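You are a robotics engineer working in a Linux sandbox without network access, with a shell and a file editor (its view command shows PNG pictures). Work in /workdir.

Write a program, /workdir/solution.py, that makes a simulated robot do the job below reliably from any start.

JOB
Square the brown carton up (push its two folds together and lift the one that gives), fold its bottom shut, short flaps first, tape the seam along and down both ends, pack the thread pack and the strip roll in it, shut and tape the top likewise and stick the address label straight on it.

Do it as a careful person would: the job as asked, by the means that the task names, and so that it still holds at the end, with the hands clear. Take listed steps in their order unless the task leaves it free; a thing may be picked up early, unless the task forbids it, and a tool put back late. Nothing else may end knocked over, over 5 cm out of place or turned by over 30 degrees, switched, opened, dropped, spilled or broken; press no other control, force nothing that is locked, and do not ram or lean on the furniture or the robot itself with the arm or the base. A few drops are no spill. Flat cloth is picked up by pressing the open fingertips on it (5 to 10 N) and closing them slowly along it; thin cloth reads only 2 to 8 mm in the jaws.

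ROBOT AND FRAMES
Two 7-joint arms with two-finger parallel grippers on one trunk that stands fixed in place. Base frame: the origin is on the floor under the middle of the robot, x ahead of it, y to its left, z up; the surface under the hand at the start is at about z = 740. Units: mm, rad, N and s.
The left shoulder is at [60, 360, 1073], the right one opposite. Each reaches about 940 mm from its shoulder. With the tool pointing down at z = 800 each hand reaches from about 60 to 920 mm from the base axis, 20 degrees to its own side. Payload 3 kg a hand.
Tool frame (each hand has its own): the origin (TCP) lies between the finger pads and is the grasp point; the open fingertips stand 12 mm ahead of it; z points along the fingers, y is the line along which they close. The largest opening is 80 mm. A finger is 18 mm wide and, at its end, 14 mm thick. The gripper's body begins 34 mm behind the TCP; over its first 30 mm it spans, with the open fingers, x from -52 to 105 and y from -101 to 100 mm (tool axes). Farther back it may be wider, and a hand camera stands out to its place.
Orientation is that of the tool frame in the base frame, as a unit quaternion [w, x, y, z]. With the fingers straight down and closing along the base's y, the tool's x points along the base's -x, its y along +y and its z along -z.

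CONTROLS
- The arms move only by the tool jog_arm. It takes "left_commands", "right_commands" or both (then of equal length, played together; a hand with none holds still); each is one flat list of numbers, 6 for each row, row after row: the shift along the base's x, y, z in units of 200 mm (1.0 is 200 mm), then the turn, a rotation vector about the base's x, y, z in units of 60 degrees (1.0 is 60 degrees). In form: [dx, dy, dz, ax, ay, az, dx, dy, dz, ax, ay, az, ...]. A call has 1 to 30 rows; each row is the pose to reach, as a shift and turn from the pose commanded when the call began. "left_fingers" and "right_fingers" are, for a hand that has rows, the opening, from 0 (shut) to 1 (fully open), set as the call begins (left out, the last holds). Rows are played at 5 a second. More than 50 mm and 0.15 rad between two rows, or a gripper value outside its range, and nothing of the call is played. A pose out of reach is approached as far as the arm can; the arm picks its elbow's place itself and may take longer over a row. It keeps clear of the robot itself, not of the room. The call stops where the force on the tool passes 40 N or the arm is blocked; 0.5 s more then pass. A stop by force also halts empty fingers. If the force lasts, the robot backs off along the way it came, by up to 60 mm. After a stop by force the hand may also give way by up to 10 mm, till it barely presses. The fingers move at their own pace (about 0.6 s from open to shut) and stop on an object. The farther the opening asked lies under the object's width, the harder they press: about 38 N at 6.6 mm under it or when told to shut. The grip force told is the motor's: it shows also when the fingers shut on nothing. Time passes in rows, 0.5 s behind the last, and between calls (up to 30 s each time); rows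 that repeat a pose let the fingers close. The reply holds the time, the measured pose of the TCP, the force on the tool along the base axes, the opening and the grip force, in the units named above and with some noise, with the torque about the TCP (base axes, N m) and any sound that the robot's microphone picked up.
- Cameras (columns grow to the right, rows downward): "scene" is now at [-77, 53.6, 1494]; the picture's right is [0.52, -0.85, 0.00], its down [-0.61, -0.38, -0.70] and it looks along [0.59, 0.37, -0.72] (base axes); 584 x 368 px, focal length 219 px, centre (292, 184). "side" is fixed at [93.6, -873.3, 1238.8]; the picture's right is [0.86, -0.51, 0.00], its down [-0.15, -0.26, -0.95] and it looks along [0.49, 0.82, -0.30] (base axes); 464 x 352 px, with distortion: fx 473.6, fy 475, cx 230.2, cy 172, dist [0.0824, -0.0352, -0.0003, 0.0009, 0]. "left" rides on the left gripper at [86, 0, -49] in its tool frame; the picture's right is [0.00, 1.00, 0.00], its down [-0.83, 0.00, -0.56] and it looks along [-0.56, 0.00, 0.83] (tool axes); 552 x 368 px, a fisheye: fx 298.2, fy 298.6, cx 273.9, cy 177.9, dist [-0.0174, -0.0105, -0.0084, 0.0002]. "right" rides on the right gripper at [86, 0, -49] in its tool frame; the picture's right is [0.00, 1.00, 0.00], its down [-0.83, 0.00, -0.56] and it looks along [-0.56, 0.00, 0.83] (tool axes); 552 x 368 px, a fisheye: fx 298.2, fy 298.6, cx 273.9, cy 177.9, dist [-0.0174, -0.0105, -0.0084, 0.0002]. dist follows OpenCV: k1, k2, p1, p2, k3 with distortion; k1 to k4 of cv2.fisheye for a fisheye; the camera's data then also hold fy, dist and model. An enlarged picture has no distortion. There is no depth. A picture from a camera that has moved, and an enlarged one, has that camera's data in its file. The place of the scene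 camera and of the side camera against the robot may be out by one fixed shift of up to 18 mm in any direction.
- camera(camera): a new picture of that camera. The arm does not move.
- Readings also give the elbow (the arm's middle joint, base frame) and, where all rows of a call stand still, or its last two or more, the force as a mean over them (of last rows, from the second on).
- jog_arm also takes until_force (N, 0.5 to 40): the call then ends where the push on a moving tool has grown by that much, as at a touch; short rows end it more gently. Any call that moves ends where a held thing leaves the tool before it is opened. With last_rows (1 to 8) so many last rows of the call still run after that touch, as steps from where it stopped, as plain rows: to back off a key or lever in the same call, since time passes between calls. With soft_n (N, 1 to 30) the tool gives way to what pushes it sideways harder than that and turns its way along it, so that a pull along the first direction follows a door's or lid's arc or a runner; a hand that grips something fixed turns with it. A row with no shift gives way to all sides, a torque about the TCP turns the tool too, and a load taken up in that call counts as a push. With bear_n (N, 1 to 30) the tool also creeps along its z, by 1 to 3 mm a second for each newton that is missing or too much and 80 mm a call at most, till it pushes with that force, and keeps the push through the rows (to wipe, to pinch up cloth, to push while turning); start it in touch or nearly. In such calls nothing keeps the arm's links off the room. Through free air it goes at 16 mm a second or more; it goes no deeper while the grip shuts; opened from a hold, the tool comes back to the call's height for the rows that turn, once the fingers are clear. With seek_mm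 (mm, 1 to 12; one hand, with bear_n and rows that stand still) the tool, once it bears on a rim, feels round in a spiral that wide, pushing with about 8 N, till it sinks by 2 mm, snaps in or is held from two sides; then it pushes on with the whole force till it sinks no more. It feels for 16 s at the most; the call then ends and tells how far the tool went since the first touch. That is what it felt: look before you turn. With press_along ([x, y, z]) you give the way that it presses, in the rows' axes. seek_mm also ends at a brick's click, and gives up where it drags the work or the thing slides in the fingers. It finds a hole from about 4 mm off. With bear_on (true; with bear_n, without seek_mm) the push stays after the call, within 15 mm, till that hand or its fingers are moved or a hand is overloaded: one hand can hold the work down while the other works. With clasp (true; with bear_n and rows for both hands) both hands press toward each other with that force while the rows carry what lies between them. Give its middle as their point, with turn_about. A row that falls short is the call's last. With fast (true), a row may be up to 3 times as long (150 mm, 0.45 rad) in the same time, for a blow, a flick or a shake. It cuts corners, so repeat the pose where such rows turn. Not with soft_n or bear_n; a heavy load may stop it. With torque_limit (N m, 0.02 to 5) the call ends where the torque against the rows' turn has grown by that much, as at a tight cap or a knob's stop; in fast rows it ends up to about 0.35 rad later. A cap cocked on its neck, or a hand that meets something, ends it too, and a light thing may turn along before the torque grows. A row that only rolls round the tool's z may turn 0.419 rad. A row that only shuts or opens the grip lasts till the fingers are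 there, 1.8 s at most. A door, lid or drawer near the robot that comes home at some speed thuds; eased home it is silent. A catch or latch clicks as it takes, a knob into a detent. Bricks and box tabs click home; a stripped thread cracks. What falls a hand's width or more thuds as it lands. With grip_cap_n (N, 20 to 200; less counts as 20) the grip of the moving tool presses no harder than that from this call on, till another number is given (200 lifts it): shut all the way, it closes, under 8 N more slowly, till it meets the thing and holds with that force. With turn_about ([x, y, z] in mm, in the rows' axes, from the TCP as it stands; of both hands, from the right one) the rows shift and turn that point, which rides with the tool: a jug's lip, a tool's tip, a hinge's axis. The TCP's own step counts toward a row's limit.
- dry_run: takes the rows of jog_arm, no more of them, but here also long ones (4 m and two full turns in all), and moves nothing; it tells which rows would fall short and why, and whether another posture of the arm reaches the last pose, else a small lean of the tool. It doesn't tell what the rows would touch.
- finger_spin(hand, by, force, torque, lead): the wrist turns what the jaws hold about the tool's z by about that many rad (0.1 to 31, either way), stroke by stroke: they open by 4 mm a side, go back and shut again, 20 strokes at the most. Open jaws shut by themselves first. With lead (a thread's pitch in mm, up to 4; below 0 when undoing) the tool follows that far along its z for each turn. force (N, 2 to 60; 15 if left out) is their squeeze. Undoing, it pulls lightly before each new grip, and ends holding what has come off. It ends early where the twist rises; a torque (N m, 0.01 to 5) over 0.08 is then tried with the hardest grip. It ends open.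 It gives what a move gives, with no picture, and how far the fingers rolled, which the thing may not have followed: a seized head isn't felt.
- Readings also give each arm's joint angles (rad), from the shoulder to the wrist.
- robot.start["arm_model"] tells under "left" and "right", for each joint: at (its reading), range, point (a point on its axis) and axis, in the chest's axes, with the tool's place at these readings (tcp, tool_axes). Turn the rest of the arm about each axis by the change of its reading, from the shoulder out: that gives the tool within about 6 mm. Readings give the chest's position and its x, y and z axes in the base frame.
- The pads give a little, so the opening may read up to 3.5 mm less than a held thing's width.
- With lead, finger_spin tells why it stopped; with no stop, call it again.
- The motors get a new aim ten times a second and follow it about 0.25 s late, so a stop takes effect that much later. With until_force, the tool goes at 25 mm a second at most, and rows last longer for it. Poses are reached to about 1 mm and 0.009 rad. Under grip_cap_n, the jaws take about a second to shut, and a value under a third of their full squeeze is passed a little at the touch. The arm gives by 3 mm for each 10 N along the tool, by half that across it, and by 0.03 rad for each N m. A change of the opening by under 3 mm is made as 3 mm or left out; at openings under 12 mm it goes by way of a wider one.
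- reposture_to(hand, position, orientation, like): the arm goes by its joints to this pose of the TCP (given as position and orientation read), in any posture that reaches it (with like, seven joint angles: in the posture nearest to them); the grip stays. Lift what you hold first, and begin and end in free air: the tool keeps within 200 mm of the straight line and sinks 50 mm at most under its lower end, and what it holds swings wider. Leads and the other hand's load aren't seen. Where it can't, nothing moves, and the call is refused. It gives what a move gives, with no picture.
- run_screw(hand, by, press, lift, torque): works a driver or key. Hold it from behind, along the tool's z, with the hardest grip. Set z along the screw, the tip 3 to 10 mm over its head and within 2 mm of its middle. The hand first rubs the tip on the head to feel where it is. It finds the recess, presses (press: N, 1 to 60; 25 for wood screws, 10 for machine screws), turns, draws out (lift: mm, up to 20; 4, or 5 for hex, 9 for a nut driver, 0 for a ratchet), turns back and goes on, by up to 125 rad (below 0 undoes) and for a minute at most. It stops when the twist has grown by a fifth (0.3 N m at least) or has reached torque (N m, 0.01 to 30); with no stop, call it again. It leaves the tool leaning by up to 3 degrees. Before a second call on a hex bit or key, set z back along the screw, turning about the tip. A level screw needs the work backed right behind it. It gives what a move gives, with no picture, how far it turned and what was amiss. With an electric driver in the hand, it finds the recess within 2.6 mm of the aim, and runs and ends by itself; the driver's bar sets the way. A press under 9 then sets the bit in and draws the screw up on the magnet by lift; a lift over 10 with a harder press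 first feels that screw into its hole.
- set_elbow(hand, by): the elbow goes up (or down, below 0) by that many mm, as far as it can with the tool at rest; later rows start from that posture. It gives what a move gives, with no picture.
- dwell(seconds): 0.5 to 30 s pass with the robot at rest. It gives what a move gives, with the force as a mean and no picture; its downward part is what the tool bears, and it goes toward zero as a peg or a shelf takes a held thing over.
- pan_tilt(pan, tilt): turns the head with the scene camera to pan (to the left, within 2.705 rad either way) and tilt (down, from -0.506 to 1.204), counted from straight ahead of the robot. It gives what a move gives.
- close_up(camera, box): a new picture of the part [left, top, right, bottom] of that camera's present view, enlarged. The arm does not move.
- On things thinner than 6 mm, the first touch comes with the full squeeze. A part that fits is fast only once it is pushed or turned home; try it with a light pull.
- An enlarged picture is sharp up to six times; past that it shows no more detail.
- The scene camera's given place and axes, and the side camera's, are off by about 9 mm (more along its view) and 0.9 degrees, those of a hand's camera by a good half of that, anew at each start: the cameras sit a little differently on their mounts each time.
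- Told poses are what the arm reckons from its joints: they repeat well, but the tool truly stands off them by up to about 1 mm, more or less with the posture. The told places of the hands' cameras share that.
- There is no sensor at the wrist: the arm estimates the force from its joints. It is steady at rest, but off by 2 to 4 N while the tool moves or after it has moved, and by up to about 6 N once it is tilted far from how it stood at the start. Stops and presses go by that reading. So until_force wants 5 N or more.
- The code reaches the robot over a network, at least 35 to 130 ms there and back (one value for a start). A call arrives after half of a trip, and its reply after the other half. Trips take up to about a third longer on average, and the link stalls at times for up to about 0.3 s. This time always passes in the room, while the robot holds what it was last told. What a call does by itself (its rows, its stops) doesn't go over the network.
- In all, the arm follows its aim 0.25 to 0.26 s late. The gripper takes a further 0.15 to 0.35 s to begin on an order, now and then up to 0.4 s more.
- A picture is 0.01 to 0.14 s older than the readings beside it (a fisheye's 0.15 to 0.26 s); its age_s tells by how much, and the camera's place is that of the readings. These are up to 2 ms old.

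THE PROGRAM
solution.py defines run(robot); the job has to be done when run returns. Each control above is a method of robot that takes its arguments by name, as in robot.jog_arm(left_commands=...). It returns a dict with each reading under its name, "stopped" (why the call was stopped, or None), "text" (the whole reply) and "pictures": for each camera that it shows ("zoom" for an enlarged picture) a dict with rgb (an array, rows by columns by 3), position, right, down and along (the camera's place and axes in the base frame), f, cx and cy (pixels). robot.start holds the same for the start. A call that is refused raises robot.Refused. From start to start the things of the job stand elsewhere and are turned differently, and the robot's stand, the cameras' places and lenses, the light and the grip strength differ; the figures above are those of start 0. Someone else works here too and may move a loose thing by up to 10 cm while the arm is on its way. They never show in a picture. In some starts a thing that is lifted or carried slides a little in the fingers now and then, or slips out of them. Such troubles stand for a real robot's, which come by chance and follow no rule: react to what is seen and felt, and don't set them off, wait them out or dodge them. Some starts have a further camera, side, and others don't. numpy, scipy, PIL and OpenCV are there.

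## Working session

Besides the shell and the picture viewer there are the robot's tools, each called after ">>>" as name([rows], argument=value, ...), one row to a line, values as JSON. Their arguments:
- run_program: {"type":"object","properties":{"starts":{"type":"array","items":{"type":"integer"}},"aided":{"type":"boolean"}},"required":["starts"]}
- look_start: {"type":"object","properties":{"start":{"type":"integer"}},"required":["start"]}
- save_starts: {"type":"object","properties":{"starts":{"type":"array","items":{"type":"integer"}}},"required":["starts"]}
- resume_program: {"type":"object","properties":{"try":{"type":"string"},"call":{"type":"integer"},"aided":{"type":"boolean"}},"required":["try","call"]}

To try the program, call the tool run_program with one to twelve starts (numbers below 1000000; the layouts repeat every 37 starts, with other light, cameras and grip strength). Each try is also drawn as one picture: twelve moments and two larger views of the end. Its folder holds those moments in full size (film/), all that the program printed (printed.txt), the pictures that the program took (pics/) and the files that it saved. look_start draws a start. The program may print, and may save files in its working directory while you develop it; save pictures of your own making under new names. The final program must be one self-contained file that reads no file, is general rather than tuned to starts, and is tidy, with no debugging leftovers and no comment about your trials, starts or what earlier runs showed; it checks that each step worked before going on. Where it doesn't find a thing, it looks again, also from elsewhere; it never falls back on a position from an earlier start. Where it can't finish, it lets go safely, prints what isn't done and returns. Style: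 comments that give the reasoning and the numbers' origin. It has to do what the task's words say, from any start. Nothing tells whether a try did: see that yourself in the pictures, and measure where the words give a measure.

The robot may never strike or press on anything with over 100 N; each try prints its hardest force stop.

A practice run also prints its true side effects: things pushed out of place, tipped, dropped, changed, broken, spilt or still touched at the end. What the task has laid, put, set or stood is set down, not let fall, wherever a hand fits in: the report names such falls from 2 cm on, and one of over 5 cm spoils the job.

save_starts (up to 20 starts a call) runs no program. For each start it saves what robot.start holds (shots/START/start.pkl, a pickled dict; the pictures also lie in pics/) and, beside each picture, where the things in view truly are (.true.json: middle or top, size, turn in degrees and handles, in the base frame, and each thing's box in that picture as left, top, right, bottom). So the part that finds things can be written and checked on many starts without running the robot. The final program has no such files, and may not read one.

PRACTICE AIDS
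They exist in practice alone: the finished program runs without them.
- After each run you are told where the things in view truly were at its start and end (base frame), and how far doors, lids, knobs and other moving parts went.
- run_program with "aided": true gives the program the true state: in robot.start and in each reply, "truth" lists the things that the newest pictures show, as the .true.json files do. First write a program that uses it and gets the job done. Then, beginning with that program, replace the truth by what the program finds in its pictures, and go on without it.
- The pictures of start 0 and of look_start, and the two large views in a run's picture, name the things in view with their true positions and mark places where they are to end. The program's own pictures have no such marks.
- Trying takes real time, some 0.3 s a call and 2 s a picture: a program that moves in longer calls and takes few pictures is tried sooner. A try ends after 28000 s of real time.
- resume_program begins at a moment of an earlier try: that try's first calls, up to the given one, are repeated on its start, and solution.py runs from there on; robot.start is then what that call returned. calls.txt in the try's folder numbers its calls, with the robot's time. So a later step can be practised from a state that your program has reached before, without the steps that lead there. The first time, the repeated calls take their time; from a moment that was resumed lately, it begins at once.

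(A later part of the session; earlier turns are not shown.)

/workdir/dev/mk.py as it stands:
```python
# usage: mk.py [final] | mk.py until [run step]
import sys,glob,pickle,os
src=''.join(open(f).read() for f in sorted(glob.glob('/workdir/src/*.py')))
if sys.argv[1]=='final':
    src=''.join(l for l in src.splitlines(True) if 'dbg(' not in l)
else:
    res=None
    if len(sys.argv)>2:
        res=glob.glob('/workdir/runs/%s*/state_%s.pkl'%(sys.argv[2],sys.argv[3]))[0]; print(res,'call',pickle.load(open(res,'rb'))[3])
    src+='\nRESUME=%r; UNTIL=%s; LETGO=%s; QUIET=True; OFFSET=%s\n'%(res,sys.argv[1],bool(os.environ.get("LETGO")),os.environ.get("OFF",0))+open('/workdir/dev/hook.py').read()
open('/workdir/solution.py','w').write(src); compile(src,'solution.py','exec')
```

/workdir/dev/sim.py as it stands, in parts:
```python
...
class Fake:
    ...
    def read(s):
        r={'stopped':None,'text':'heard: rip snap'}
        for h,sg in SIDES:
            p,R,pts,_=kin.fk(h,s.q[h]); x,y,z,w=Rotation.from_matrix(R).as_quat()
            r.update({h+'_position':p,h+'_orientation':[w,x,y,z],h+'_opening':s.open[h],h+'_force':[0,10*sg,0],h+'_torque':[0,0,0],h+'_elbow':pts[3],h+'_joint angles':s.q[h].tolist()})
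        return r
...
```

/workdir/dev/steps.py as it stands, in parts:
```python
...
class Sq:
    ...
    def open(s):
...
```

```bash
cd /workdir && python3 dev/mk.py final; for d in runs/131* runs/132*; do echo == $d; grep -v '^ *$' $d/printed.txt | sed 's/np.float64//g' | grep -v "roll (\(110\|104\|98\|92\|-\|10,\|55\)" | cut -c1-180; done
```

```text
== runs/131_start3013
  #494 seat [-0.4  0.6 -1.7 -2.1] 0.03 slid 110 
SEAT ((-0.44302037683235956), (0.6023999468144027), np.int64(110))
  #498 hold [-2.9  1.8 22. ] 
  #499 roll (133.0, 60, -15) [-0.2  0.6 -0.8] shift 4.0 L 172.0 [-2.6 -1.8 -1. ] -0.38 22.0 0 
  #501 seat [0. 0. 0. 0.] 0.00 slid 110 
  #524 spot tape gun [ 721.4 -319.8   10. ] lie0 tiltNone share 1.00 
  #528 spot tape gun [ 721.9 -319.2   10. ] lie0 tiltNone share 0.99 
  #532 spot tape gun [ 722.8 -319.4    9.9] lie0 tiltNone share 0.95 
  #540 seat [-0.9  0.6  0.3 -0.3] 0.96 slid 0 
  #544 hold [-3.4 -0.2 21.6] 
  #545 roll (133.0, 60, -15) [-0.6  0.1 -0.2] shift 4.0 L 172.0 [-3.8 -1.8 -0.7] -0.06 22.0 0 
  #547 seat [-0.8 -0.1  0.1 -0.2] 1.00 slid 0 
  #548 roll (119.0, -42, -20) [-0.1 -0.5 -0. ] shift 4.0 L 172.0 [-3.9  0.1 -1.2] -0.14 22.0 0 
  #549 roll (112.0, -42, -22) [-7.1 -0.8  3.4] shift 4.0 L 172.0 [-3.3 -0.2 -0.3] -0.15 22.0 0 
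  #550 roll (112.0, -42, -22) [-1.9 -0.8  1.6] shift -3.1 L 172.0 [ 0.9 -0.2  0. ] -0.66 22.3 1 
  #551 roll (112.0, -42, -22) [-1.5 -0.9  2. ] shift -5.0 L 172.0 [ 0.8 -0.2  0.2] -0.71 22.3 1 
  #552 roll (112.0, -42, -22) [-1.2 -0.6  1. ] shift -6.5 L 172.0 [ 1.  -1.2 -0.1] -0.64 22.3 1 
  #553 roll (112.0, -42, -22) [ 2.1 -0.8 -0.7] shift -7.7 L 172.0 [ 1.5 -1.5  0.5] -0.74 22.7 1 
  #554 roll (112.0, -42, -22) [ 0.1 -0.9 -0.3] shift -5.5 L 172.0 [-0.4 -1.3 -0.3] -0.55 22.7 1 
  #555 roll (112.0, (-1.12), -22) [-0.4 -0.3 -1.3] shift -5.5 L 172.0 [ 1.4 -1.2 -1.1] -0.8 23.8 1 
  #556 roll (112.0, -3, -22) [ 0.5 -0.3 -1.7] shift -5.5 L 172.0 [-2.1 -1.7 -0.8] -0.32 22.7 1 
  #557 roll (114.0, 10, -22) [-1.5 -0.4  0.7] shift -5.5 L 172.0 [-3.  -1.1 -1.3] 0.01 22.0 1 
  #562 roll (75, 12, -15) [0.2 0.5 2.1] shift -5.5 L 172.0 [-0.9 -0.3  9.4] 0.57 22.3 2 
  #574 hold [-5.5  3.3 17.4] 
  #582 jog_arm heard: snap
  #605 measured [447.   60.4  -0.1] 0.86 found [2.  1.6 0.1] 
  #611 tape [14 13 12 13 13 13 14 14 14 15 15 15 16 16 16 17 16 18 17 18 19 18 19 19 20 19 20 19 20 20 19 20 19 19 19 19 20 19 19] 
  #611 tape [24 21 18 19 20 17 18 18 17 19 18 20 16 18 18 18 16 18 15 17 19 14 16 19 17 17 16 17 16 16 15 18 19 17 15 16 14 16 17] 
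  #611 tape [14 15 16 17 16 16 16 15 16 15 15] 
  #611 tape [21 19 17 17 17 16 17 18 15 16 18] 
EXP OK
                                                                                                                                                                                    
== runs/132_start3013
  #361 measured [451.8  59.8  -0.6  90.   90.   65.5  61.3] 0.87 found [ 2.1  1.8 -0.1] 
  #366 spot fallen tape gun [ 582. -268.  225.] lie1 tiltNone share 0.87 
  REFUSED after #372 reposture_to right [500.0, -250.0, 1060.0] it found no way there; nothing moved
  #377 FLIP
  #383 spot fallen tape gun [ 499. -316.   90.] lie0 tiltNone share 0.87 
  #387 spot tape gun [ 499.8 -313.9   89.9] lie0 tiltNone share 0.99 
  #391 spot tape gun [ 500.5 -313.1   89.9] lie0 tiltNone share 0.96 
  #408 measured [451.8  59.8  -0.6  90.   90.   65.3  61.5] 0.88 found [2.  2.1 0. ] 
  #414 spot tape gun [ 626.5 -335.1   10.2] lie0 tiltNone share 0.98 
  #418 spot tape gun [ 627.3 -334.9   10.2] lie0 tiltNone share 0.96 
  #426 seat [-1.2 -0.6  0.2 -0.5] 0.98 slid 0 
  #430 hold [-7.  -0.6 22.6] 
  #431 roll (133.0, 60, -15) [-1.1 -0.9  0.5] shift 4.0 L 172.0 [-2.6 -0.4 -2.2] 0.0 22.0 0 
  #433 seat [-1.  -1.2 -0.1 -0.4] 1.00 slid 1 
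  #434 roll (119.0, -42, -20) [ 0.3 -0.6 -0.5] shift 4.0 L 172.0 [-4.1  0.2 -2.3] -0.01 22.0 0 
  #435 roll (112.0, -42, -22) [-3.5 -1.2  2.4] shift 4.0 L 172.0 [-1.   0.4 -0.6] -0.46 22.0 0 
  #436 roll (112.0, -42, -22) [-1.8 -0.9  1.7] shift 0.5 L 172.0 [ 0.8  0.1 -1.2] -0.65 22.3 1 
  #437 roll (112.0, -42, -22) [-1.  -1.2  2. ] shift -1.3 L 172.0 [ 0.9  0.3 -0.6] -0.69 22.3 1 
  #438 roll (112.0, (-1.1599999999999993), -22) [ 2.2 -1.2 -3.2] shift -2.3 L 172.0 [ 0.7 -1.3  0. ] -0.71 24.1 1 
  #439 roll (112.0, -3, -22) [ 1.3 -0.7 -1.4] shift -2.3 L 172.0 [-2.7 -2.  -0.5] -0.25 22.7 1 
  #440 roll (114.0, 10, -22) [-0.9 -0.9  0.2] shift -2.3 L 172.0 [-3.9 -1.9 -0.3] 0.01 22.0 1 
  #445 roll (75, 12, -15) [-2.9  0.3  3.4] shift -2.3 L 172.0 [-2.3 -0.3  9.6] 0.55 22.7 2 
  #457 hold [-6.9 -1.1 17.1] 
  #465 jog_arm heard: snap
  #488 measured [452.3  59.7  -0.6] 0.85 found [1.5 2.1 0. ] 
  #494 tape [16 12 11 13 13 13 14 15 14 15 15 15 16 17 18 17 19 19 19 17 16 15 15 14 15 14 14 13 12 12 12 12 13 14 15 15 15 16 17] 
  #494 tape [22 18 17 15 17 16 18 18 17 17 17 15 17 17 17 17 14 19 17 17 14 15 17 15 17 15 16 17 16 16 16 16 16 15 15 15 17 16 17] 
  #494 tape [16 14 12 11 11 12 12 13 12 12 12] 
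  #494 tape [15 17 17 17 18 16 16 16 15 14 13] 
EXP OK
                                                                                                                                                                                    
```

```bash
cd /workdir && python3 dev/mk.py final && grep -n "dbg\|pickle\|open(" solution.py; wc solution.py; python3 -m pyflakes solution.py 2>&1 | head; python3 -c "import ast;ast.parse(open('solution.py').read())"; grep -n -i "start [0-9]\|trial\|earlier run\|practice" solution.py | head
```

```text
935:        self.slide_open(best)
1142:    def push_open(self):
1166:        self.push_open()
1254:    def slide_open(self, goal):
1355:                    self.slide_open(self.bench)
 1794 12323 97091 solution.py
python3.13: No module named pyflakes
```

```bash
cd /workdir && ls -la solution.py && ls runs | tail -3
```

```text
-rw-r--r-- 1 agent agent 97091 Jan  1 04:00 solution.py
130_start4031
131_start3013
132_start3013
```

>>> run_program(starts=[4997,4999,5000,5003,5005,5008,5013,5016,5019,5020,5021,5022])

```text
start 4997: the program ran to its end; ended at 1160 s after 602 calls; force stops 0; side effects: none; picture: runs/133_start4997/film.png
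truly, at the start (base frame, mm): brown carton middle [547.0, 21.0, 742.0], turned -129.0 degrees; thread pack middle [590.0, 222.0, 765.0], turned -59.0 degrees; brown carton inside top [516.0, 46.0, 813.0], turned -129.0 degrees; strip roll middle [719.0, 98.0, 765.0], turned 25.0 degrees; address label middle [749.0, 265.0, 815.0], turned -120.0 degrees; brown carton back top flap middle [523.0, -139.0, 751.0], turned to 0.0 degrees (shut 90.0, open 0.0); label feeder middle [771.0, 252.0, 777.0], turned -120.0 degrees; brown carton right top flap middle [501.0, -160.0, 744.0], turned to -0.0 degrees (shut 90.0, open 0.0); brown carton back wall middle [459.0, -88.0, 751.0], turned to 178.0 degrees (shut 90.0, open 0.0); brown carton front top flap middle [610.0, -30.0, 742.0], turned to 0.0 degrees (shut 90.0, open 0.0); brown carton left top flap middle [626.0, -4.0, 748.0], turned to 0.0 degrees (shut 90.0, open 0.0); brown carton right wall middle [440.0, -111.0, 744.0], turned to 2.0 degrees (shut 90.0, open 0.0); brown carton left bottom flap middle [506.0, 93.0, 748.0], turned to 0.0 degrees (shut 90.0, open 0.0); brown carton left wall middle [566.0, 45.0, 748.0], turned to 2.0 degrees (shut 90.0, open 0.0); brown carton front bottom flap middle [484.0, 72.0, 742.0], turned to 0.0 degrees (shut 90.0, open 0.0); brown carton back bottom flap middle [396.0, -37.0, 751.0], turned to 0.0 degrees (shut 90.0, open 0.0)
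truly, at the end (base frame, mm): brown carton middle [459.0, 137.0, 787.0], turned -1.0 degrees; thread pack middle [498.0, 76.0, 772.0], turned -1.0 degrees; brown carton inside top [457.0, 66.0, 748.0], turned -1.0 degrees; strip roll middle [413.0, 55.0, 772.0], turned -141.0 degrees; address label middle [449.0, 97.0, 835.0], turned -91.0 degrees; brown carton front top flap middle [458.0, 102.0, 833.0], turned to 90.2 degrees (shut 90.0, open 0.0); brown carton left top flap middle [392.0, 67.0, 829.0], turned to 89.9 degrees (shut 90.0, open 0.0); brown carton right top flap middle [524.0, 64.0, 829.0], turned to 89.9 degrees (shut 90.0, open 0.0); brown carton left wall middle [356.0, 68.0, 787.0], turned to 89.3 degrees (shut 90.0, open 0.0); brown carton back top flap middle [458.0, 29.0, 833.0], turned to 90.2 degrees (shut 90.0, open 0.0); brown carton left bottom flap middle [392.0, 67.0, 745.0], turned to 89.7 degrees (shut 90.0, open 0.0); brown carton right wall middle [560.0, 63.0, 787.0], turned to 89.3 degrees (shut 90.0, open 0.0)
truly, parts that move: brown carton back top flap turns from 90 (shut) to 0 (open) degrees: 0 at the start, -98.1 to 90.3 on the way, 90.2 at the end; brown carton right top flap turns from 90 (shut) to 0 (open) degrees: -0 at the start, -0 to 109.8 on the way, 89.9 at the end; brown carton back wall turns from 90 (shut) to 0 (open) degrees: 178 at the start, 45.8 to 178 on the way, 90.7 at the end; brown carton front top flap turns from 90 (shut) to 0 (open) degrees: 0 at the start, -97.7 to 90.3 on the way, 90.2 at the end; brown carton left top flap turns from 90 (shut) to 0 (open) degrees: 0 at the start, 0 to 113.8 on the way, 89.9 at the end; brown carton right wall turns from 90 (shut) to 0 (open) degrees: 2 at the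 start, 2 to 134.2 on the way, 89.3 at the end; brown carton left bottom flap turns from 90 (shut) to 0 (open) degrees: 0 at the start, 0 to 160.3 on the way, 89.7 at the end; brown carton left wall turns from 90 (shut) to 0 (open) degrees: 2 at the start, 2 to 134.2 on the way, 89.3 at the end
The carton is packed, taped and labelled.

start 4999: the program ran to its end; ended at 2867 s after 1494 calls; force stops 1, the hardest at 40 N; side effects: none; picture: runs/133_start4999/film.png
truly, at the start (base frame, mm): brown carton middle [634.0, 28.0, 742.0], turned -112.0 degrees; thread pack middle [641.0, 269.0, 765.0], turned 51.0 degrees; brown carton inside top [597.0, 42.0, 813.0], turned -112.0 degrees; strip roll middle [637.0, 410.0, 765.0], turned -19.0 degrees; address label middle [779.0, 258.0, 815.0], turned -86.0 degrees; brown carton back bottom flap middle [507.0, -72.0, 751.0], turned to 0.0 degrees (shut 90.0, open 0.0); brown carton right bottom flap middle [499.0, -102.0, 744.0], turned to -0.0 degrees (shut 90.0, open 0.0); brown carton back wall middle [582.0, -102.0, 751.0], turned to 178.0 degrees (shut 90.0, open 0.0); brown carton front bottom flap middle [558.0, 58.0, 742.0], turned to 0.0 degrees (shut 90.0, open 0.0); brown carton left bottom flap middle [573.0, 84.0, 748.0], turned to 0.0 degrees (shut 90.0, open 0.0); brown carton back top flap middle [658.0, -132.0, 751.0], turned to 0.0 degrees (shut 90.0, open 0.0); brown carton left wall middle [645.0, 56.0, 748.0], turned to 2.0 degrees (shut 90.0, open 0.0); brown carton front top flap middle [710.0, -2.0, 742.0], turned to 0.0 degrees (shut 90.0, open 0.0); brown carton left top flap middle [717.0, 27.0, 748.0], turned to 0.0 degrees (shut 90.0, open 0.0); label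 feeder middle [805.0, 260.0, 777.0], turned -86.0 degrees
truly, at the end (base frame, mm): brown carton middle [448.0, 139.0, 856.0], turned -177.0 degrees; thread pack middle [763.0, 404.0, 765.0], turned 0.0 degrees; brown carton inside top [452.0, 67.0, 896.0], turned -177.0 degrees; strip roll middle [637.0, 410.0, 765.0], turned -19.0 degrees; address label middle [779.0, 258.0, 815.0], turned -86.0 degrees; brown carton front bottom flap middle [450.0, 103.0, 902.0], turned to 90.6 degrees (shut 90.0, open 0.0); brown carton right bottom flap middle [385.0, 63.0, 896.0], turned to 93.3 degrees (shut 90.0, open 0.0); brown carton left bottom flap middle [517.0, 71.0, 895.0], turned to 95.7 degrees (shut 90.0, open 0.0); brown carton right wall middle [350.0, 62.0, 856.0], turned to 89.3 degrees (shut 90.0, open 0.0); brown carton back bottom flap middle [452.0, 31.0, 902.0], turned to 90.5 degrees (shut 90.0, open 0.0); brown carton front top flap middle [448.0, 139.0, 775.0], turned to 0.3 degrees (shut 90.0, open 0.0); brown carton left wall middle [553.0, 72.0, 856.0], turned to 89.3 degrees (shut 90.0, open 0.0); brown carton back wall middle [454.0, -5.0, 856.0], turned to 90.7 degrees (shut 90.0, open 0.0); brown carton right top flap middle [350.0, 62.0, 779.0], turned to -0.0 degrees (shut 90.0, open 0.0); brown carton left top flap middle [551.0, 72.0, 779.0], turned to 2.6 degrees (shut 90.0, open 0.0); red tape gun middle [698.0, -382.0, 769.0], turned 35.0 degrees
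truly, parts that move: brown carton back bottom flap turns from 90 (shut) to 0 (open) degrees: 0 at the start, 0 to 90.7 on the way, 90.5 at the end; brown carton right bottom flap turns from 90 (shut) to 0 (open) degrees: -0 at the start, -0 to 160.6 on the way, 93.3 at the end; brown carton back wall turns from 90 (shut) to 0 (open) degrees: 178 at the start, 45.8 to 178 on the way, 90.7 at the end; brown carton front bottom flap turns from 90 (shut) to 0 (open) degrees: 0 at the start, 0 to 90.7 on the way, 90.6 at the end; brown carton left bottom flap turns from 90 (shut) to 0 (open) degrees: 0 at the start, 0 to 171 on the way, 95.7 at the end; brown carton back top flap turns from 90 (shut) to 0 (open) degrees: 0 at the start, 0 to 1.9 on the way, 0.8 at the end; brown carton left wall turns from 90 (shut) to 0 (open) degrees: 2 at the start, 2 to 134.2 on the way, 89.3 at the end; brown carton front top flap turns from 90 (shut) to 0 (open) degrees: 0 at the start, -1.3 to 0.7 on the way, 0.3 at the end
Stopped: the tape doesn't hold the flaps. Not done: tape the bottom; turn the carton upright; spread the top's long flaps; pack the thread pack; pack the strip roll; fold the top shut; tape the top; stick the label on.

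start 5000: the program ran to its end; ended at 1196 s after 608 calls; force stops 0; side effects: none; picture: runs/133_start5000/film.png
truly, at the start (base frame, mm): brown carton middle [635.0, 34.0, 742.0], turned -87.0 degrees; thread pack middle [660.0, 241.0, 765.0], turned -135.0 degrees; brown carton inside top [595.0, 31.0, 813.0], turned -87.0 degrees; strip roll middle [649.0, 352.0, 765.0], turned -31.0 degrees; address label middle [835.0, 250.0, 815.0], turned -98.0 degrees; brown carton back bottom flap middle [562.0, -111.0, 751.0], turned to 0.0 degrees (shut 90.0, open 0.0); brown carton right bottom flap middle [567.0, -140.0, 744.0], turned to -0.0 degrees (shut 90.0, open 0.0); brown carton back wall middle [643.0, -106.0, 751.0], turned to 178.0 degrees (shut 90.0, open 0.0); brown carton right wall middle [644.0, -136.0, 744.0], turned to 2.0 degrees (shut 90.0, open 0.0); brown carton front bottom flap middle [554.0, 29.0, 742.0], turned to 0.0 degrees (shut 90.0, open 0.0); brown carton left bottom flap middle [556.0, 59.0, 748.0], turned to 0.0 degrees (shut 90.0, open 0.0); brown carton back top flap middle [724.0, -101.0, 751.0], turned to 0.0 degrees (shut 90.0, open 0.0); brown carton right top flap middle [722.0, -132.0, 744.0], turned to -0.0 degrees (shut 90.0, open 0.0); brown carton left wall middle [633.0, 64.0, 748.0], turned to 2.0 degrees (shut 90.0, open 0.0); brown carton front top flap middle [716.0, 38.0, 742.0], turned to 0.0 degrees (shut 90.0, open 0.0); brown carton left top flap middle [710.0, 68.0, 748.0], turned to 0.0 degrees (shut 90.0, open 0.0)
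truly, at the end (base frame, mm): brown carton middle [448.0, 134.0, 787.0], turned 0.0 degrees; thread pack middle [490.0, 72.0, 772.0], turned -180.0 degrees; brown carton inside top [449.0, 62.0, 748.0], turned 0.0 degrees; strip roll middle [408.0, 49.0, 772.0], turned 165.0 degrees; address label middle [434.0, 90.0, 835.0], turned -90.0 degrees; brown carton front top flap middle [449.0, 98.0, 833.0], turned to 90.2 degrees (shut 90.0, open 0.0); brown carton left top flap middle [384.0, 62.0, 829.0], turned to 89.9 degrees (shut 90.0, open 0.0); red tape gun middle [636.0, -408.0, 769.0], turned 35.0 degrees; brown carton right top flap middle [516.0, 62.0, 829.0], turned to 89.9 degrees (shut 90.0, open 0.0); brown carton back top flap middle [451.0, 26.0, 833.0], turned to 90.2 degrees (shut 90.0, open 0.0); brown carton left wall middle [348.0, 61.0, 787.0], turned to 89.1 degrees (shut 90.0, open 0.0); brown carton front bottom flap middle [449.0, 98.0, 742.0], turned to 90.0 degrees (shut 90.0, open 0.0); brown carton right wall middle [552.0, 63.0, 787.0], turned to 89.1 degrees (shut 90.0, open 0.0); brown carton left bottom flap middle [384.0, 62.0, 745.0], turned to 89.7 degrees (shut 90.0, open 0.0)
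truly, parts that move: brown carton back bottom flap turns from 90 (shut) to 0 (open) degrees: 0 at the start, 0 to 90.6 on the way, 90 at the end; brown carton right bottom flap turns from 90 (shut) to 0 (open) degrees: -0 at the start, -0 to 164.3 on the way, 89.7 at the end; brown carton back wall turns from 90 (shut) to 0 (open) degrees: 178 at the start, 46 to 178 on the way, 90.9 at the end; brown carton right wall turns from 90 (shut) to 0 (open) degrees: 2 at the start, 2 to 134 on the way, 89.1 at the end; brown carton front bottom flap turns from 90 (shut) to 0 (open) degrees: 0 at the start, 0 to 90.5 on the way, 90 at the end; brown carton left bottom flap turns from 90 (shut) to 0 (open) degrees: 0 at the start, 0 to 168.2 on the way, 89.7 at the end; brown carton back top flap turns from 90 (shut) to 0 (open) degrees: 0 at the start, -97.9 to 90.3 on the way, 90.2 at the end; brown carton right top flap turns from 90 (shut) to 0 (open) degrees: -0 at the start, -0 to 110.1 on the way, 89.9 at the end
The carton is packed, taped and labelled.

start 5003: the program ran to its end; ended at 1412 s after 713 calls; force stops 0; side effects: none; picture: runs/133_start5003/film.png
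truly, at the start (base frame, mm): brown carton middle [690.0, -12.0, 742.0], turned -82.0 degrees; thread pack middle [696.0, 313.0, 765.0], turned -117.0 degrees; brown carton inside top [650.0, -17.0, 813.0], turned -82.0 degrees; strip roll middle [648.0, 175.0, 765.0], turned -115.0 degrees; address label middle [846.0, 242.0, 815.0], turned -95.0 degrees; brown carton back bottom flap middle [629.0, -162.0, 751.0], turned to 0.0 degrees (shut 90.0, open 0.0); brown carton right bottom flap middle [637.0, -191.0, 744.0], turned to -0.0 degrees (shut 90.0, open 0.0); brown carton back wall middle [710.0, -150.0, 751.0], turned to 178.0 degrees (shut 90.0, open 0.0); brown carton right wall middle [714.0, -180.0, 744.0], turned to 2.0 degrees (shut 90.0, open 0.0); brown carton back top flap middle [790.0, -138.0, 751.0], turned to 0.0 degrees (shut 90.0, open 0.0); brown carton right top flap middle [791.0, -169.0, 744.0], turned to -0.0 degrees (shut 90.0, open 0.0); brown carton front bottom flap middle [609.0, -23.0, 742.0], turned to 0.0 degrees (shut 90.0, open 0.0); brown carton left bottom flap middle [609.0, 7.0, 748.0], turned to 0.0 degrees (shut 90.0, open 0.0); red tape gun middle [732.0, -389.0, 769.0], turned 0.0 degrees; brown carton left wall middle [685.0, 18.0, 748.0], turned to 2.0 degrees (shut 90.0, open 0.0); brown carton front top flap middle [770.0, 0.0, 742.0], turned to 0.0 degrees (shut 90.0, open 0.0)
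truly, at the end (base frame, mm): brown carton middle [450.0, 135.0, 787.0], turned 0.0 degrees; thread pack middle [492.0, 73.0, 772.0], turned -179.0 degrees; brown carton inside top [450.0, 63.0, 748.0], turned 0.0 degrees; strip roll middle [410.0, 50.0, 772.0], turned 52.0 degrees; address label middle [434.0, 92.0, 835.0], turned -90.0 degrees; brown carton front top flap middle [450.0, 99.0, 833.0], turned to 90.2 degrees (shut 90.0, open 0.0); brown carton left top flap middle [385.0, 63.0, 829.0], turned to 89.9 degrees (shut 90.0, open 0.0); brown carton right top flap middle [517.0, 63.0, 829.0], turned to 89.9 degrees (shut 90.0, open 0.0); brown carton back top flap middle [452.0, 27.0, 833.0], turned to 90.2 degrees (shut 90.0, open 0.0); brown carton left wall middle [349.0, 62.0, 787.0], turned to 89.1 degrees (shut 90.0, open 0.0); brown carton front bottom flap middle [450.0, 99.0, 742.0], turned to 90.0 degrees (shut 90.0, open 0.0); brown carton right wall middle [553.0, 64.0, 787.0], turned to 89.1 degrees (shut 90.0, open 0.0); brown carton left bottom flap middle [385.0, 63.0, 745.0], turned to 89.7 degrees (shut 90.0, open 0.0)
truly, parts that move: brown carton back bottom flap turns from 90 (shut) to 0 (open) degrees: 0 at the start, -0.2 to 90.6 on the way, 90 at the end; brown carton right bottom flap turns from 90 (shut) to 0 (open) degrees: -0 at the start, -0 to 169.6 on the way, 89.7 at the end; brown carton back wall turns from 90 (shut) to 0 (open) degrees: 178 at the start, 45.8 to 178 on the way, 90.9 at the end; brown carton right wall turns from 90 (shut) to 0 (open) degrees: 2 at the start, 2 to 134.2 on the way, 89.1 at the end; brown carton back top flap turns from 90 (shut) to 0 (open) degrees: 0 at the start, -97.8 to 90.3 on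 the way, 90.2 at the end; brown carton right top flap turns from 90 (shut) to 0 (open) degrees: -0 at the start, -0 to 114 on the way, 89.9 at the end; brown carton front bottom flap turns from 90 (shut) to 0 (open) degrees: 0 at the start, 0 to 90.5 on the way, 90 at the end; brown carton left bottom flap turns from 90 (shut) to 0 (open) degrees: 0 at the start, 0 to 161.8 on the way, 89.7 at the end
The carton is packed, taped and labelled.

start 5005: the program ran to its end; ended at 1119 s after 576 calls; force stops 0; side effects: none; picture: runs/133_start5005/film.png
truly, at the start (base frame, mm): brown carton middle [577.0, 148.0, 742.0], turned -98.0 degrees; thread pack middle [539.0, 451.0, 765.0], turned -92.0 degrees; brown carton inside top [538.0, 153.0, 813.0], turned -98.0 degrees; strip roll middle [731.0, 447.0, 765.0], turned 112.0 degrees; address label middle [775.0, 305.0, 815.0], turned -90.0 degrees; brown carton back bottom flap middle [477.0, 21.0, 751.0], turned to 0.0 degrees (shut 90.0, open 0.0); brown carton back wall middle [557.0, 9.0, 751.0], turned to 178.0 degrees (shut 90.0, open 0.0); brown carton front bottom flap middle [497.0, 159.0, 742.0], turned to 0.0 degrees (shut 90.0, open 0.0); brown carton back top flap middle [638.0, -2.0, 751.0], turned to 0.0 degrees (shut 90.0, open 0.0); brown carton left bottom flap middle [505.0, 188.0, 748.0], turned to 0.0 degrees (shut 90.0, open 0.0); brown carton left wall middle [582.0, 177.0, 748.0], turned to 2.0 degrees (shut 90.0, open 0.0); brown carton front top flap middle [658.0, 136.0, 742.0], turned to 0.0 degrees (shut 90.0, open 0.0); brown carton left top flap middle [658.0, 166.0, 748.0], turned to 0.0 degrees (shut 90.0, open 0.0); label feeder middle [801.0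, 305.0, 777.0], turned -90.0 degrees; red tape gun middle [633.0, -314.0, 769.0], turned -8.0 degrees
truly, at the end (base frame, mm): brown carton middle [450.0, 131.0, 787.0], turned 1.0 degrees; brown carton inside top [452.0, 59.0, 748.0], turned 1.0 degrees; strip roll middle [412.0, 47.0, 772.0], turned -51.0 degrees; address label middle [437.0, 87.0, 835.0], turned -88.0 degrees; brown carton front top flap middle [451.0, 95.0, 833.0], turned to 90.3 degrees (shut 90.0, open 0.0); brown carton left top flap middle [387.0, 58.0, 829.0], turned to 89.9 degrees (shut 90.0, open 0.0); red tape gun middle [635.0, -314.0, 769.0], turned -8.0 degrees; brown carton back top flap middle [454.0, 23.0, 833.0], turned to 90.2 degrees (shut 90.0, open 0.0); brown carton left wall middle [351.0, 57.0, 787.0], turned to 89.3 degrees (shut 90.0, open 0.0); brown carton front bottom flap middle [451.0, 95.0, 742.0], turned to 90.0 degrees (shut 90.0, open 0.0); orange border strip middle [612.0, -560.0, 751.0], turned -91.0 degrees; brown carton right wall middle [555.0, 62.0, 787.0], turned to 89.3 degrees (shut 90.0, open 0.0)
truly, parts that move: brown carton back bottom flap turns from 90 (shut) to 0 (open) degrees: 0 at the start, -0.2 to 90.7 on the way, 90 at the end; brown carton back wall turns from 90 (shut) to 0 (open) degrees: 178 at the start, 45.8 to 178 on the way, 90.7 at the end; brown carton front bottom flap turns from 90 (shut) to 0 (open) degrees: 0 at the start, 0 to 90.6 on the way, 90 at the end; brown carton back top flap turns from 90 (shut) to 0 (open) degrees: 0 at the start, -97.7 to 90.3 on the way, 90.2 at the end; brown carton left bottom flap turns from 90 (shut) to 0 (open) degrees: 0 at the start, 0 to 160.8 on the way, 89.7 at the end; brown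 carton left wall turns from 90 (shut) to 0 (open) degrees: 2 at the start, 2 to 134.2 on the way, 89.3 at the end; brown carton front top flap turns from 90 (shut) to 0 (open) degrees: 0 at the start, -98.1 to 90.3 on the way, 90.3 at the end; brown carton left top flap turns from 90 (shut) to 0 (open) degrees: 0 at the start, 0 to 112.8 on the way, 89.9 at the end
The carton is packed, taped and labelled.

start 5008: the program ran to its end; ended at 1202 s after 627 calls; force stops 0; side effects: none; picture: runs/133_start5008/film.png
truly, at the start (base frame, mm): thread pack middle [460.0, 223.0, 765.0], turned -54.0 degrees; brown carton inside top [538.0, 18.0, 813.0], turned -122.0 degrees; strip roll middle [413.0, 332.0, 765.0], turned 22.0 degrees; address label middle [726.0, 297.0, 815.0], turned -100.0 degrees; brown carton back bottom flap middle [428.0, -78.0, 751.0], turned to 0.0 degrees (shut 90.0, open 0.0); brown carton right bottom flap middle [415.0, -105.0, 744.0], turned to -0.0 degrees (shut 90.0, open 0.0); brown carton back wall middle [497.0, -121.0, 751.0], turned to 178.0 degrees (shut 90.0, open 0.0); brown carton front bottom flap middle [503.0, 40.0, 742.0], turned to 0.0 degrees (shut 90.0, open 0.0); brown carton left bottom flap middle [522.0, 64.0, 748.0], turned to 0.0 degrees (shut 90.0, open 0.0); brown carton left wall middle [588.0, 22.0, 748.0], turned to 2.0 degrees (shut 90.0, open 0.0); brown carton back top flap middle [566.0, -165.0, 751.0], turned to 0.0 degrees (shut 90.0, open 0.0); brown carton front top flap middle [641.0, -47.0, 742.0], turned to 0.0 degrees (shut 90.0, open 0.0); brown carton left top flap middle [653.0, -19.0, 748.0], turned to 0.0 degrees (shut 90.0, open 0.0); red tape gun middle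 [523.0, -324.0, 769.0], turned -14.0 degrees; label feeder middle [752.0, 292.0, 777.0], turned -100.0 degrees
truly, at the end (base frame, mm): brown carton middle [447.0, 136.0, 787.0], turned 0.0 degrees; thread pack middle [488.0, 78.0, 772.0], turned 2.0 degrees; brown carton inside top [448.0, 64.0, 748.0], turned 0.0 degrees; strip roll middle [407.0, 54.0, 772.0], turned -128.0 degrees; address label middle [442.0, 96.0, 835.0], turned -88.0 degrees; red tape gun middle [524.0, -323.0, 769.0], turned -14.0 degrees; brown carton front top flap middle [448.0, 100.0, 833.0], turned to 90.2 degrees (shut 90.0, open 0.0); brown carton left top flap middle [383.0, 64.0, 829.0], turned to 89.9 degrees (shut 90.0, open 0.0); brown carton back top flap middle [450.0, 28.0, 833.0], turned to 90.2 degrees (shut 90.0, open 0.0); brown carton left wall middle [347.0, 63.0, 787.0], turned to 89.1 degrees (shut 90.0, open 0.0); brown carton front bottom flap middle [448.0, 100.0, 742.0], turned to 90.0 degrees (shut 90.0, open 0.0); brown carton right wall middle [551.0, 65.0, 787.0], turned to 89.1 degrees (shut 90.0, open 0.0); brown carton left bottom flap middle [383.0, 64.0, 745.0], turned to 89.7 degrees (shut 90.0, open 0.0); orange border strip middle [562.0, -610.0, 751.0], turned -91.0 degrees
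truly, parts that move: brown carton back bottom flap turns from 90 (shut) to 0 (open) degrees: 0 at the start, -0.1 to 90.4 on the way, 90 at the end; brown carton right bottom flap turns from 90 (shut) to 0 (open) degrees: -0 at the start, -0 to 161.3 on the way, 89.8 at the end; brown carton back wall turns from 90 (shut) to 0 (open) degrees: 178 at the start, 45.3 to 178 on the way, 90.9 at the end; brown carton front bottom flap turns from 90 (shut) to 0 (open) degrees: 0 at the start, 0 to 90.4 on the way, 90 at the end; brown carton left bottom flap turns from 90 (shut) to 0 (open) degrees: 0 at the start, 0 to 169.5 on the way, 89.7 at the end; brown carton left wall turns from 90 (shut) to 0 (open) degrees: 2 at the start, 2 to 134.7 on the way, 89.1 at the end; brown carton back top flap turns from 90 (shut) to 0 (open) degrees: 0 at the start, -97.8 to 90.3 on the way, 90.2 at the end; brown carton front top flap turns from 90 (shut) to 0 (open) degrees: 0 at the start, -98.6 to 90.3 on the way, 90.2 at the end
The carton is packed, taped and labelled.

start 5013: the program ran to its end; ended at 1190 s after 628 calls; force stops 0; side effects: none; picture: runs/133_start5013/film.png
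truly, at the start (base frame, mm): brown carton middle [674.0, 71.0, 742.0], turned -91.0 degrees; thread pack middle [402.0, 239.0, 765.0], turned -134.0 degrees; brown carton inside top [635.0, 72.0, 813.0], turned -91.0 degrees; strip roll middle [730.0, 448.0, 765.0], turned -15.0 degrees; address label middle [711.0, 310.0, 815.0], turned -98.0 degrees; brown carton back bottom flap middle [590.0, -67.0, 751.0], turned to 0.0 degrees (shut 90.0, open 0.0); brown carton back wall middle [671.0, -69.0, 751.0], turned to 178.0 degrees (shut 90.0, open 0.0); brown carton front bottom flap middle [593.0, 73.0, 742.0], turned to 0.0 degrees (shut 90.0, open 0.0); brown carton left bottom flap middle [598.0, 103.0, 748.0], turned to 0.0 degrees (shut 90.0, open 0.0); label feeder middle [737.0, 306.0, 777.0], turned -98.0 degrees; brown carton left wall middle [675.0, 101.0, 748.0], turned to 2.0 degrees (shut 90.0, open 0.0); brown carton back top flap middle [752.0, -71.0, 751.0], turned to 0.0 degrees (shut 90.0, open 0.0); brown carton front top flap middle [756.0, 69.0, 742.0], turned to 0.0 degrees (shut 90.0, open 0.0); brown carton left top flap middle [753.0, 99.0, 748.0], turned to 0.0 degrees (shut 90.0, open 0.0)
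truly, at the end (base frame, mm): brown carton middle [449.0, 132.0, 787.0], turned 0.0 degrees; thread pack middle [488.0, 69.0, 772.0], turned -178.0 degrees; brown carton inside top [449.0, 60.0, 748.0], turned 0.0 degrees; strip roll middle [407.0, 47.0, 772.0], turned 180.0 degrees; address label middle [434.0, 89.0, 835.0], turned -90.0 degrees; brown carton front top flap middle [449.0, 96.0, 833.0], turned to 90.2 degrees (shut 90.0, open 0.0); brown carton left top flap middle [384.0, 61.0, 829.0], turned to 89.9 degrees (shut 90.0, open 0.0); brown carton right top flap middle [516.0, 60.0, 829.0], turned to 89.9 degrees (shut 90.0, open 0.0); brown carton back top flap middle [450.0, 24.0, 833.0], turned to 90.2 degrees (shut 90.0, open 0.0); brown carton left wall middle [348.0, 60.0, 787.0], turned to 89.4 degrees (shut 90.0, open 0.0); orange border strip middle [612.0, -510.0, 751.0], turned -91.0 degrees; brown carton front bottom flap middle [449.0, 96.0, 742.0], turned to 90.0 degrees (shut 90.0, open 0.0); brown carton left bottom flap middle [384.0, 61.0, 745.0], turned to 89.7 degrees (shut 90.0, open 0.0)
truly, parts that move: brown carton back bottom flap turns from 90 (shut) to 0 (open) degrees: 0 at the start, -0.1 to 90.7 on the way, 90 at the end; brown carton back wall turns from 90 (shut) to 0 (open) degrees: 178 at the start, 45.7 to 178 on the way, 90.6 at the end; brown carton front bottom flap turns from 90 (shut) to 0 (open) degrees: 0 at the start, 0 to 90.5 on the way, 90 at the end; brown carton left bottom flap turns from 90 (shut) to 0 (open) degrees: 0 at the start, 0 to 167.2 on the way, 89.7 at the end; brown carton left wall turns from 90 (shut) to 0 (open) degrees: 2 at the start, 2 to 134.3 on the way, 89.4 at the end; brown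 carton back top flap turns from 90 (shut) to 0 (open) degrees: 0 at the start, -97 to 90.3 on the way, 90.2 at the end; brown carton front top flap turns from 90 (shut) to 0 (open) degrees: 0 at the start, -98.2 to 90.3 on the way, 90.2 at the end; brown carton left top flap turns from 90 (shut) to 0 (open) degrees: 0 at the start, 0 to 109 on the way, 89.9 at the end
The carton is packed, taped and labelled.

start 5016: the program ran to its end; ended at 1328 s after 708 calls; force stops 0; side effects: none; picture: runs/133_start5016/film.png
truly, at the start (base frame, mm): thread pack middle [664.0, 250.0, 765.0], turned -151.0 degrees; brown carton inside top [515.0, 0.0, 813.0], turned 169.0 degrees; strip roll middle [603.0, 389.0, 765.0], turned 79.0 degrees; address label middle [816.0, 273.0, 815.0], turned -96.0 degrees; brown carton left top flap middle [523.0, -121.0, 748.0], turned to 0.0 degrees (shut 90.0, open 0.0); brown carton left wall middle [537.0, -45.0, 748.0], turned to 2.0 degrees (shut 90.0, open 0.0); brown carton front top flap middle [492.0, -119.0, 742.0], turned to 0.0 degrees (shut 90.0, open 0.0); brown carton left bottom flap middle [552.0, 31.0, 748.0], turned to 0.0 degrees (shut 90.0, open 0.0); brown carton front bottom flap middle [523.0, 41.0, 742.0], turned to 0.0 degrees (shut 90.0, open 0.0); brown carton back top flap middle [355.0, -92.0, 751.0], turned to 0.0 degrees (shut 90.0, open 0.0); brown carton back wall middle [371.0, -13.0, 751.0], turned to 178.0 degrees (shut 90.0, open 0.0); brown carton back bottom flap middle [386.0, 67.0, 751.0], turned to 0.0 degrees (shut 90.0, open 0.0); brown carton right top flap middle [326.0, -83.0, 744.0], turned to -0.0 degrees (shut 90.0, open 0.0); carton leaflet middle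 [918.0, -70.0, 873.0], turned -93.0 degrees; label feeder middle [842.0, 270.0, 777.0], turned -96.0 degrees
truly, at the end (base frame, mm): brown carton middle [448.0, 135.0, 787.0], turned 1.0 degrees; thread pack middle [490.0, 74.0, 772.0], turned 179.0 degrees; brown carton inside top [449.0, 63.0, 748.0], turned 1.0 degrees; strip roll middle [407.0, 51.0, 772.0], turned -81.0 degrees; address label middle [432.0, 92.0, 835.0], turned -89.0 degrees; brown carton front top flap middle [448.0, 99.0, 833.0], turned to 90.3 degrees (shut 90.0, open 0.0); brown carton left top flap middle [383.0, 62.0, 829.0], turned to 89.9 degrees (shut 90.0, open 0.0); brown carton right top flap middle [515.0, 63.0, 829.0], turned to 89.9 degrees (shut 90.0, open 0.0); brown carton back top flap middle [450.0, 27.0, 833.0], turned to 90.2 degrees (shut 90.0, open 0.0); brown carton left wall middle [347.0, 62.0, 787.0], turned to 89.4 degrees (shut 90.0, open 0.0); brown carton front bottom flap middle [448.0, 99.0, 742.0], turned to 90.0 degrees (shut 90.0, open 0.0); brown carton right wall middle [551.0, 64.0, 787.0], turned to 89.4 degrees (shut 90.0, open 0.0); brown carton left bottom flap middle [383.0, 62.0, 745.0], turned to 89.7 degrees (shut 90.0, open 0.0)
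truly, parts that move: brown carton left top flap turns from 90 (shut) to 0 (open) degrees: 0 at the start, 0 to 110.1 on the way, 89.9 at the end; brown carton left wall turns from 90 (shut) to 0 (open) degrees: 2 at the start, 2 to 134.3 on the way, 89.4 at the end; brown carton front top flap turns from 90 (shut) to 0 (open) degrees: 0 at the start, -98.4 to 90.3 on the way, 90.3 at the end; brown carton left bottom flap turns from 90 (shut) to 0 (open) degrees: 0 at the start, 0 to 167 on the way, 89.7 at the end; brown carton front bottom flap turns from 90 (shut) to 0 (open) degrees: 0 at the start, 0 to 90.6 on the way, 90 at the end; brown carton back top flap turns from 90 (shut) to 0 (open) degrees: 0 at the start, -97.8 to 90.3 on the way, 90.2 at the end; brown carton back wall turns from 90 (shut) to 0 (open) degrees: 178 at the start, 45.7 to 178 on the way, 90.6 at the end; brown carton back bottom flap turns from 90 (shut) to 0 (open) degrees: 0 at the start, 0 to 90.6 on the way, 90 at the end
The carton is packed, taped and labelled.

start 5019: the program ran to its end; ended at 1202 s after 635 calls; force stops 0; side effects: none; picture: runs/133_start5019/film.png
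truly, at the start (base frame, mm): brown carton middle [671.0, 47.0, 742.0], turned -82.0 degrees; thread pack middle [504.0, 389.0, 765.0], turned 107.0 degrees; brown carton inside top [632.0, 42.0, 813.0], turned -82.0 degrees; strip roll middle [456.0, 222.0, 765.0], turned 135.0 degrees; address label middle [706.0, 319.0, 815.0], turned -66.0 degrees; brown carton back bottom flap middle [610.0, -103.0, 751.0], turned to 0.0 degrees (shut 90.0, open 0.0); brown carton right bottom flap middle [618.0, -132.0, 744.0], turned to -0.0 degrees (shut 90.0, open 0.0); brown carton back wall middle [691.0, -91.0, 751.0], turned to 178.0 degrees (shut 90.0, open 0.0); brown carton right wall middle [695.0, -121.0, 744.0], turned to 2.0 degrees (shut 90.0, open 0.0); brown carton front bottom flap middle [590.0, 36.0, 742.0], turned to 0.0 degrees (shut 90.0, open 0.0); brown carton left bottom flap middle [590.0, 66.0, 748.0], turned to 0.0 degrees (shut 90.0, open 0.0); brown carton left wall middle [666.0, 77.0, 748.0], turned to 2.0 degrees (shut 90.0, open 0.0); brown carton back top flap middle [771.0, -80.0, 751.0], turned to 0.0 degrees (shut 90.0, open 0.0); brown carton right top flap middle [771.0, -110.0, 744.0], turned to -0.0 degrees (shut 90.0, open 0.0); label feeder middle [730.0, 329.0, 777.0], turned -66.0 degrees; brown carton front top flap middle [751.0, 59.0, 742.0], turned to 0.0 degrees (shut 90.0, open 0.0)
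truly, at the end (base frame, mm): brown carton middle [441.0, 132.0, 787.0], turned 1.0 degrees; thread pack middle [483.0, 72.0, 772.0], turned 1.0 degrees; brown carton inside top [443.0, 60.0, 748.0], turned 1.0 degrees; strip roll middle [399.0, 47.0, 772.0], turned -14.0 degrees; address label middle [424.0, 88.0, 835.0], turned -88.0 degrees; brown carton front top flap middle [442.0, 96.0, 833.0], turned to 90.3 degrees (shut 90.0, open 0.0); brown carton left top flap middle [377.0, 59.0, 829.0], turned to 89.9 degrees (shut 90.0, open 0.0); brown carton right top flap middle [510.0, 61.0, 829.0], turned to 89.9 degrees (shut 90.0, open 0.0); brown carton back top flap middle [445.0, 24.0, 833.0], turned to 90.2 degrees (shut 90.0, open 0.0); brown carton left wall middle [342.0, 57.0, 787.0], turned to 89.1 degrees (shut 90.0, open 0.0); brown carton front bottom flap middle [442.0, 96.0, 742.0], turned to 90.0 degrees (shut 90.0, open 0.0); brown carton right wall middle [545.0, 62.0, 787.0], turned to 89.1 degrees (shut 90.0, open 0.0); orange border strip middle [612.0, -560.0, 751.0], turned -91.0 degrees
truly, parts that move: brown carton back bottom flap turns from 90 (shut) to 0 (open) degrees: 0 at the start, 0 to 90.5 on the way, 90 at the end; brown carton right bottom flap turns from 90 (shut) to 0 (open) degrees: -0 at the start, -0 to 162.6 on the way, 89.7 at the end; brown carton back wall turns from 90 (shut) to 0 (open) degrees: 178 at the start, 45.9 to 178 on the way, 90.9 at the end; brown carton right wall turns from 90 (shut) to 0 (open) degrees: 2 at the start, 2 to 134.1 on the way, 89.1 at the end; brown carton front bottom flap turns from 90 (shut) to 0 (open) degrees: 0 at the start, 0 to 90.5 on the way, 90 at the end; brown carton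 left bottom flap turns from 90 (shut) to 0 (open) degrees: 0 at the start, 0 to 169.2 on the way, 89.7 at the end; brown carton left wall turns from 90 (shut) to 0 (open) degrees: 2 at the start, 2 to 134.1 on the way, 89.1 at the end; brown carton back top flap turns from 90 (shut) to 0 (open) degrees: 0 at the start, -97.3 to 90.4 on the way, 90.2 at the end
The carton is packed, taped and labelled.

start 5020: the program ran to its end; ended at 1216 s after 658 calls; force stops 0; side effects: none; picture: runs/133_start5020/film.png
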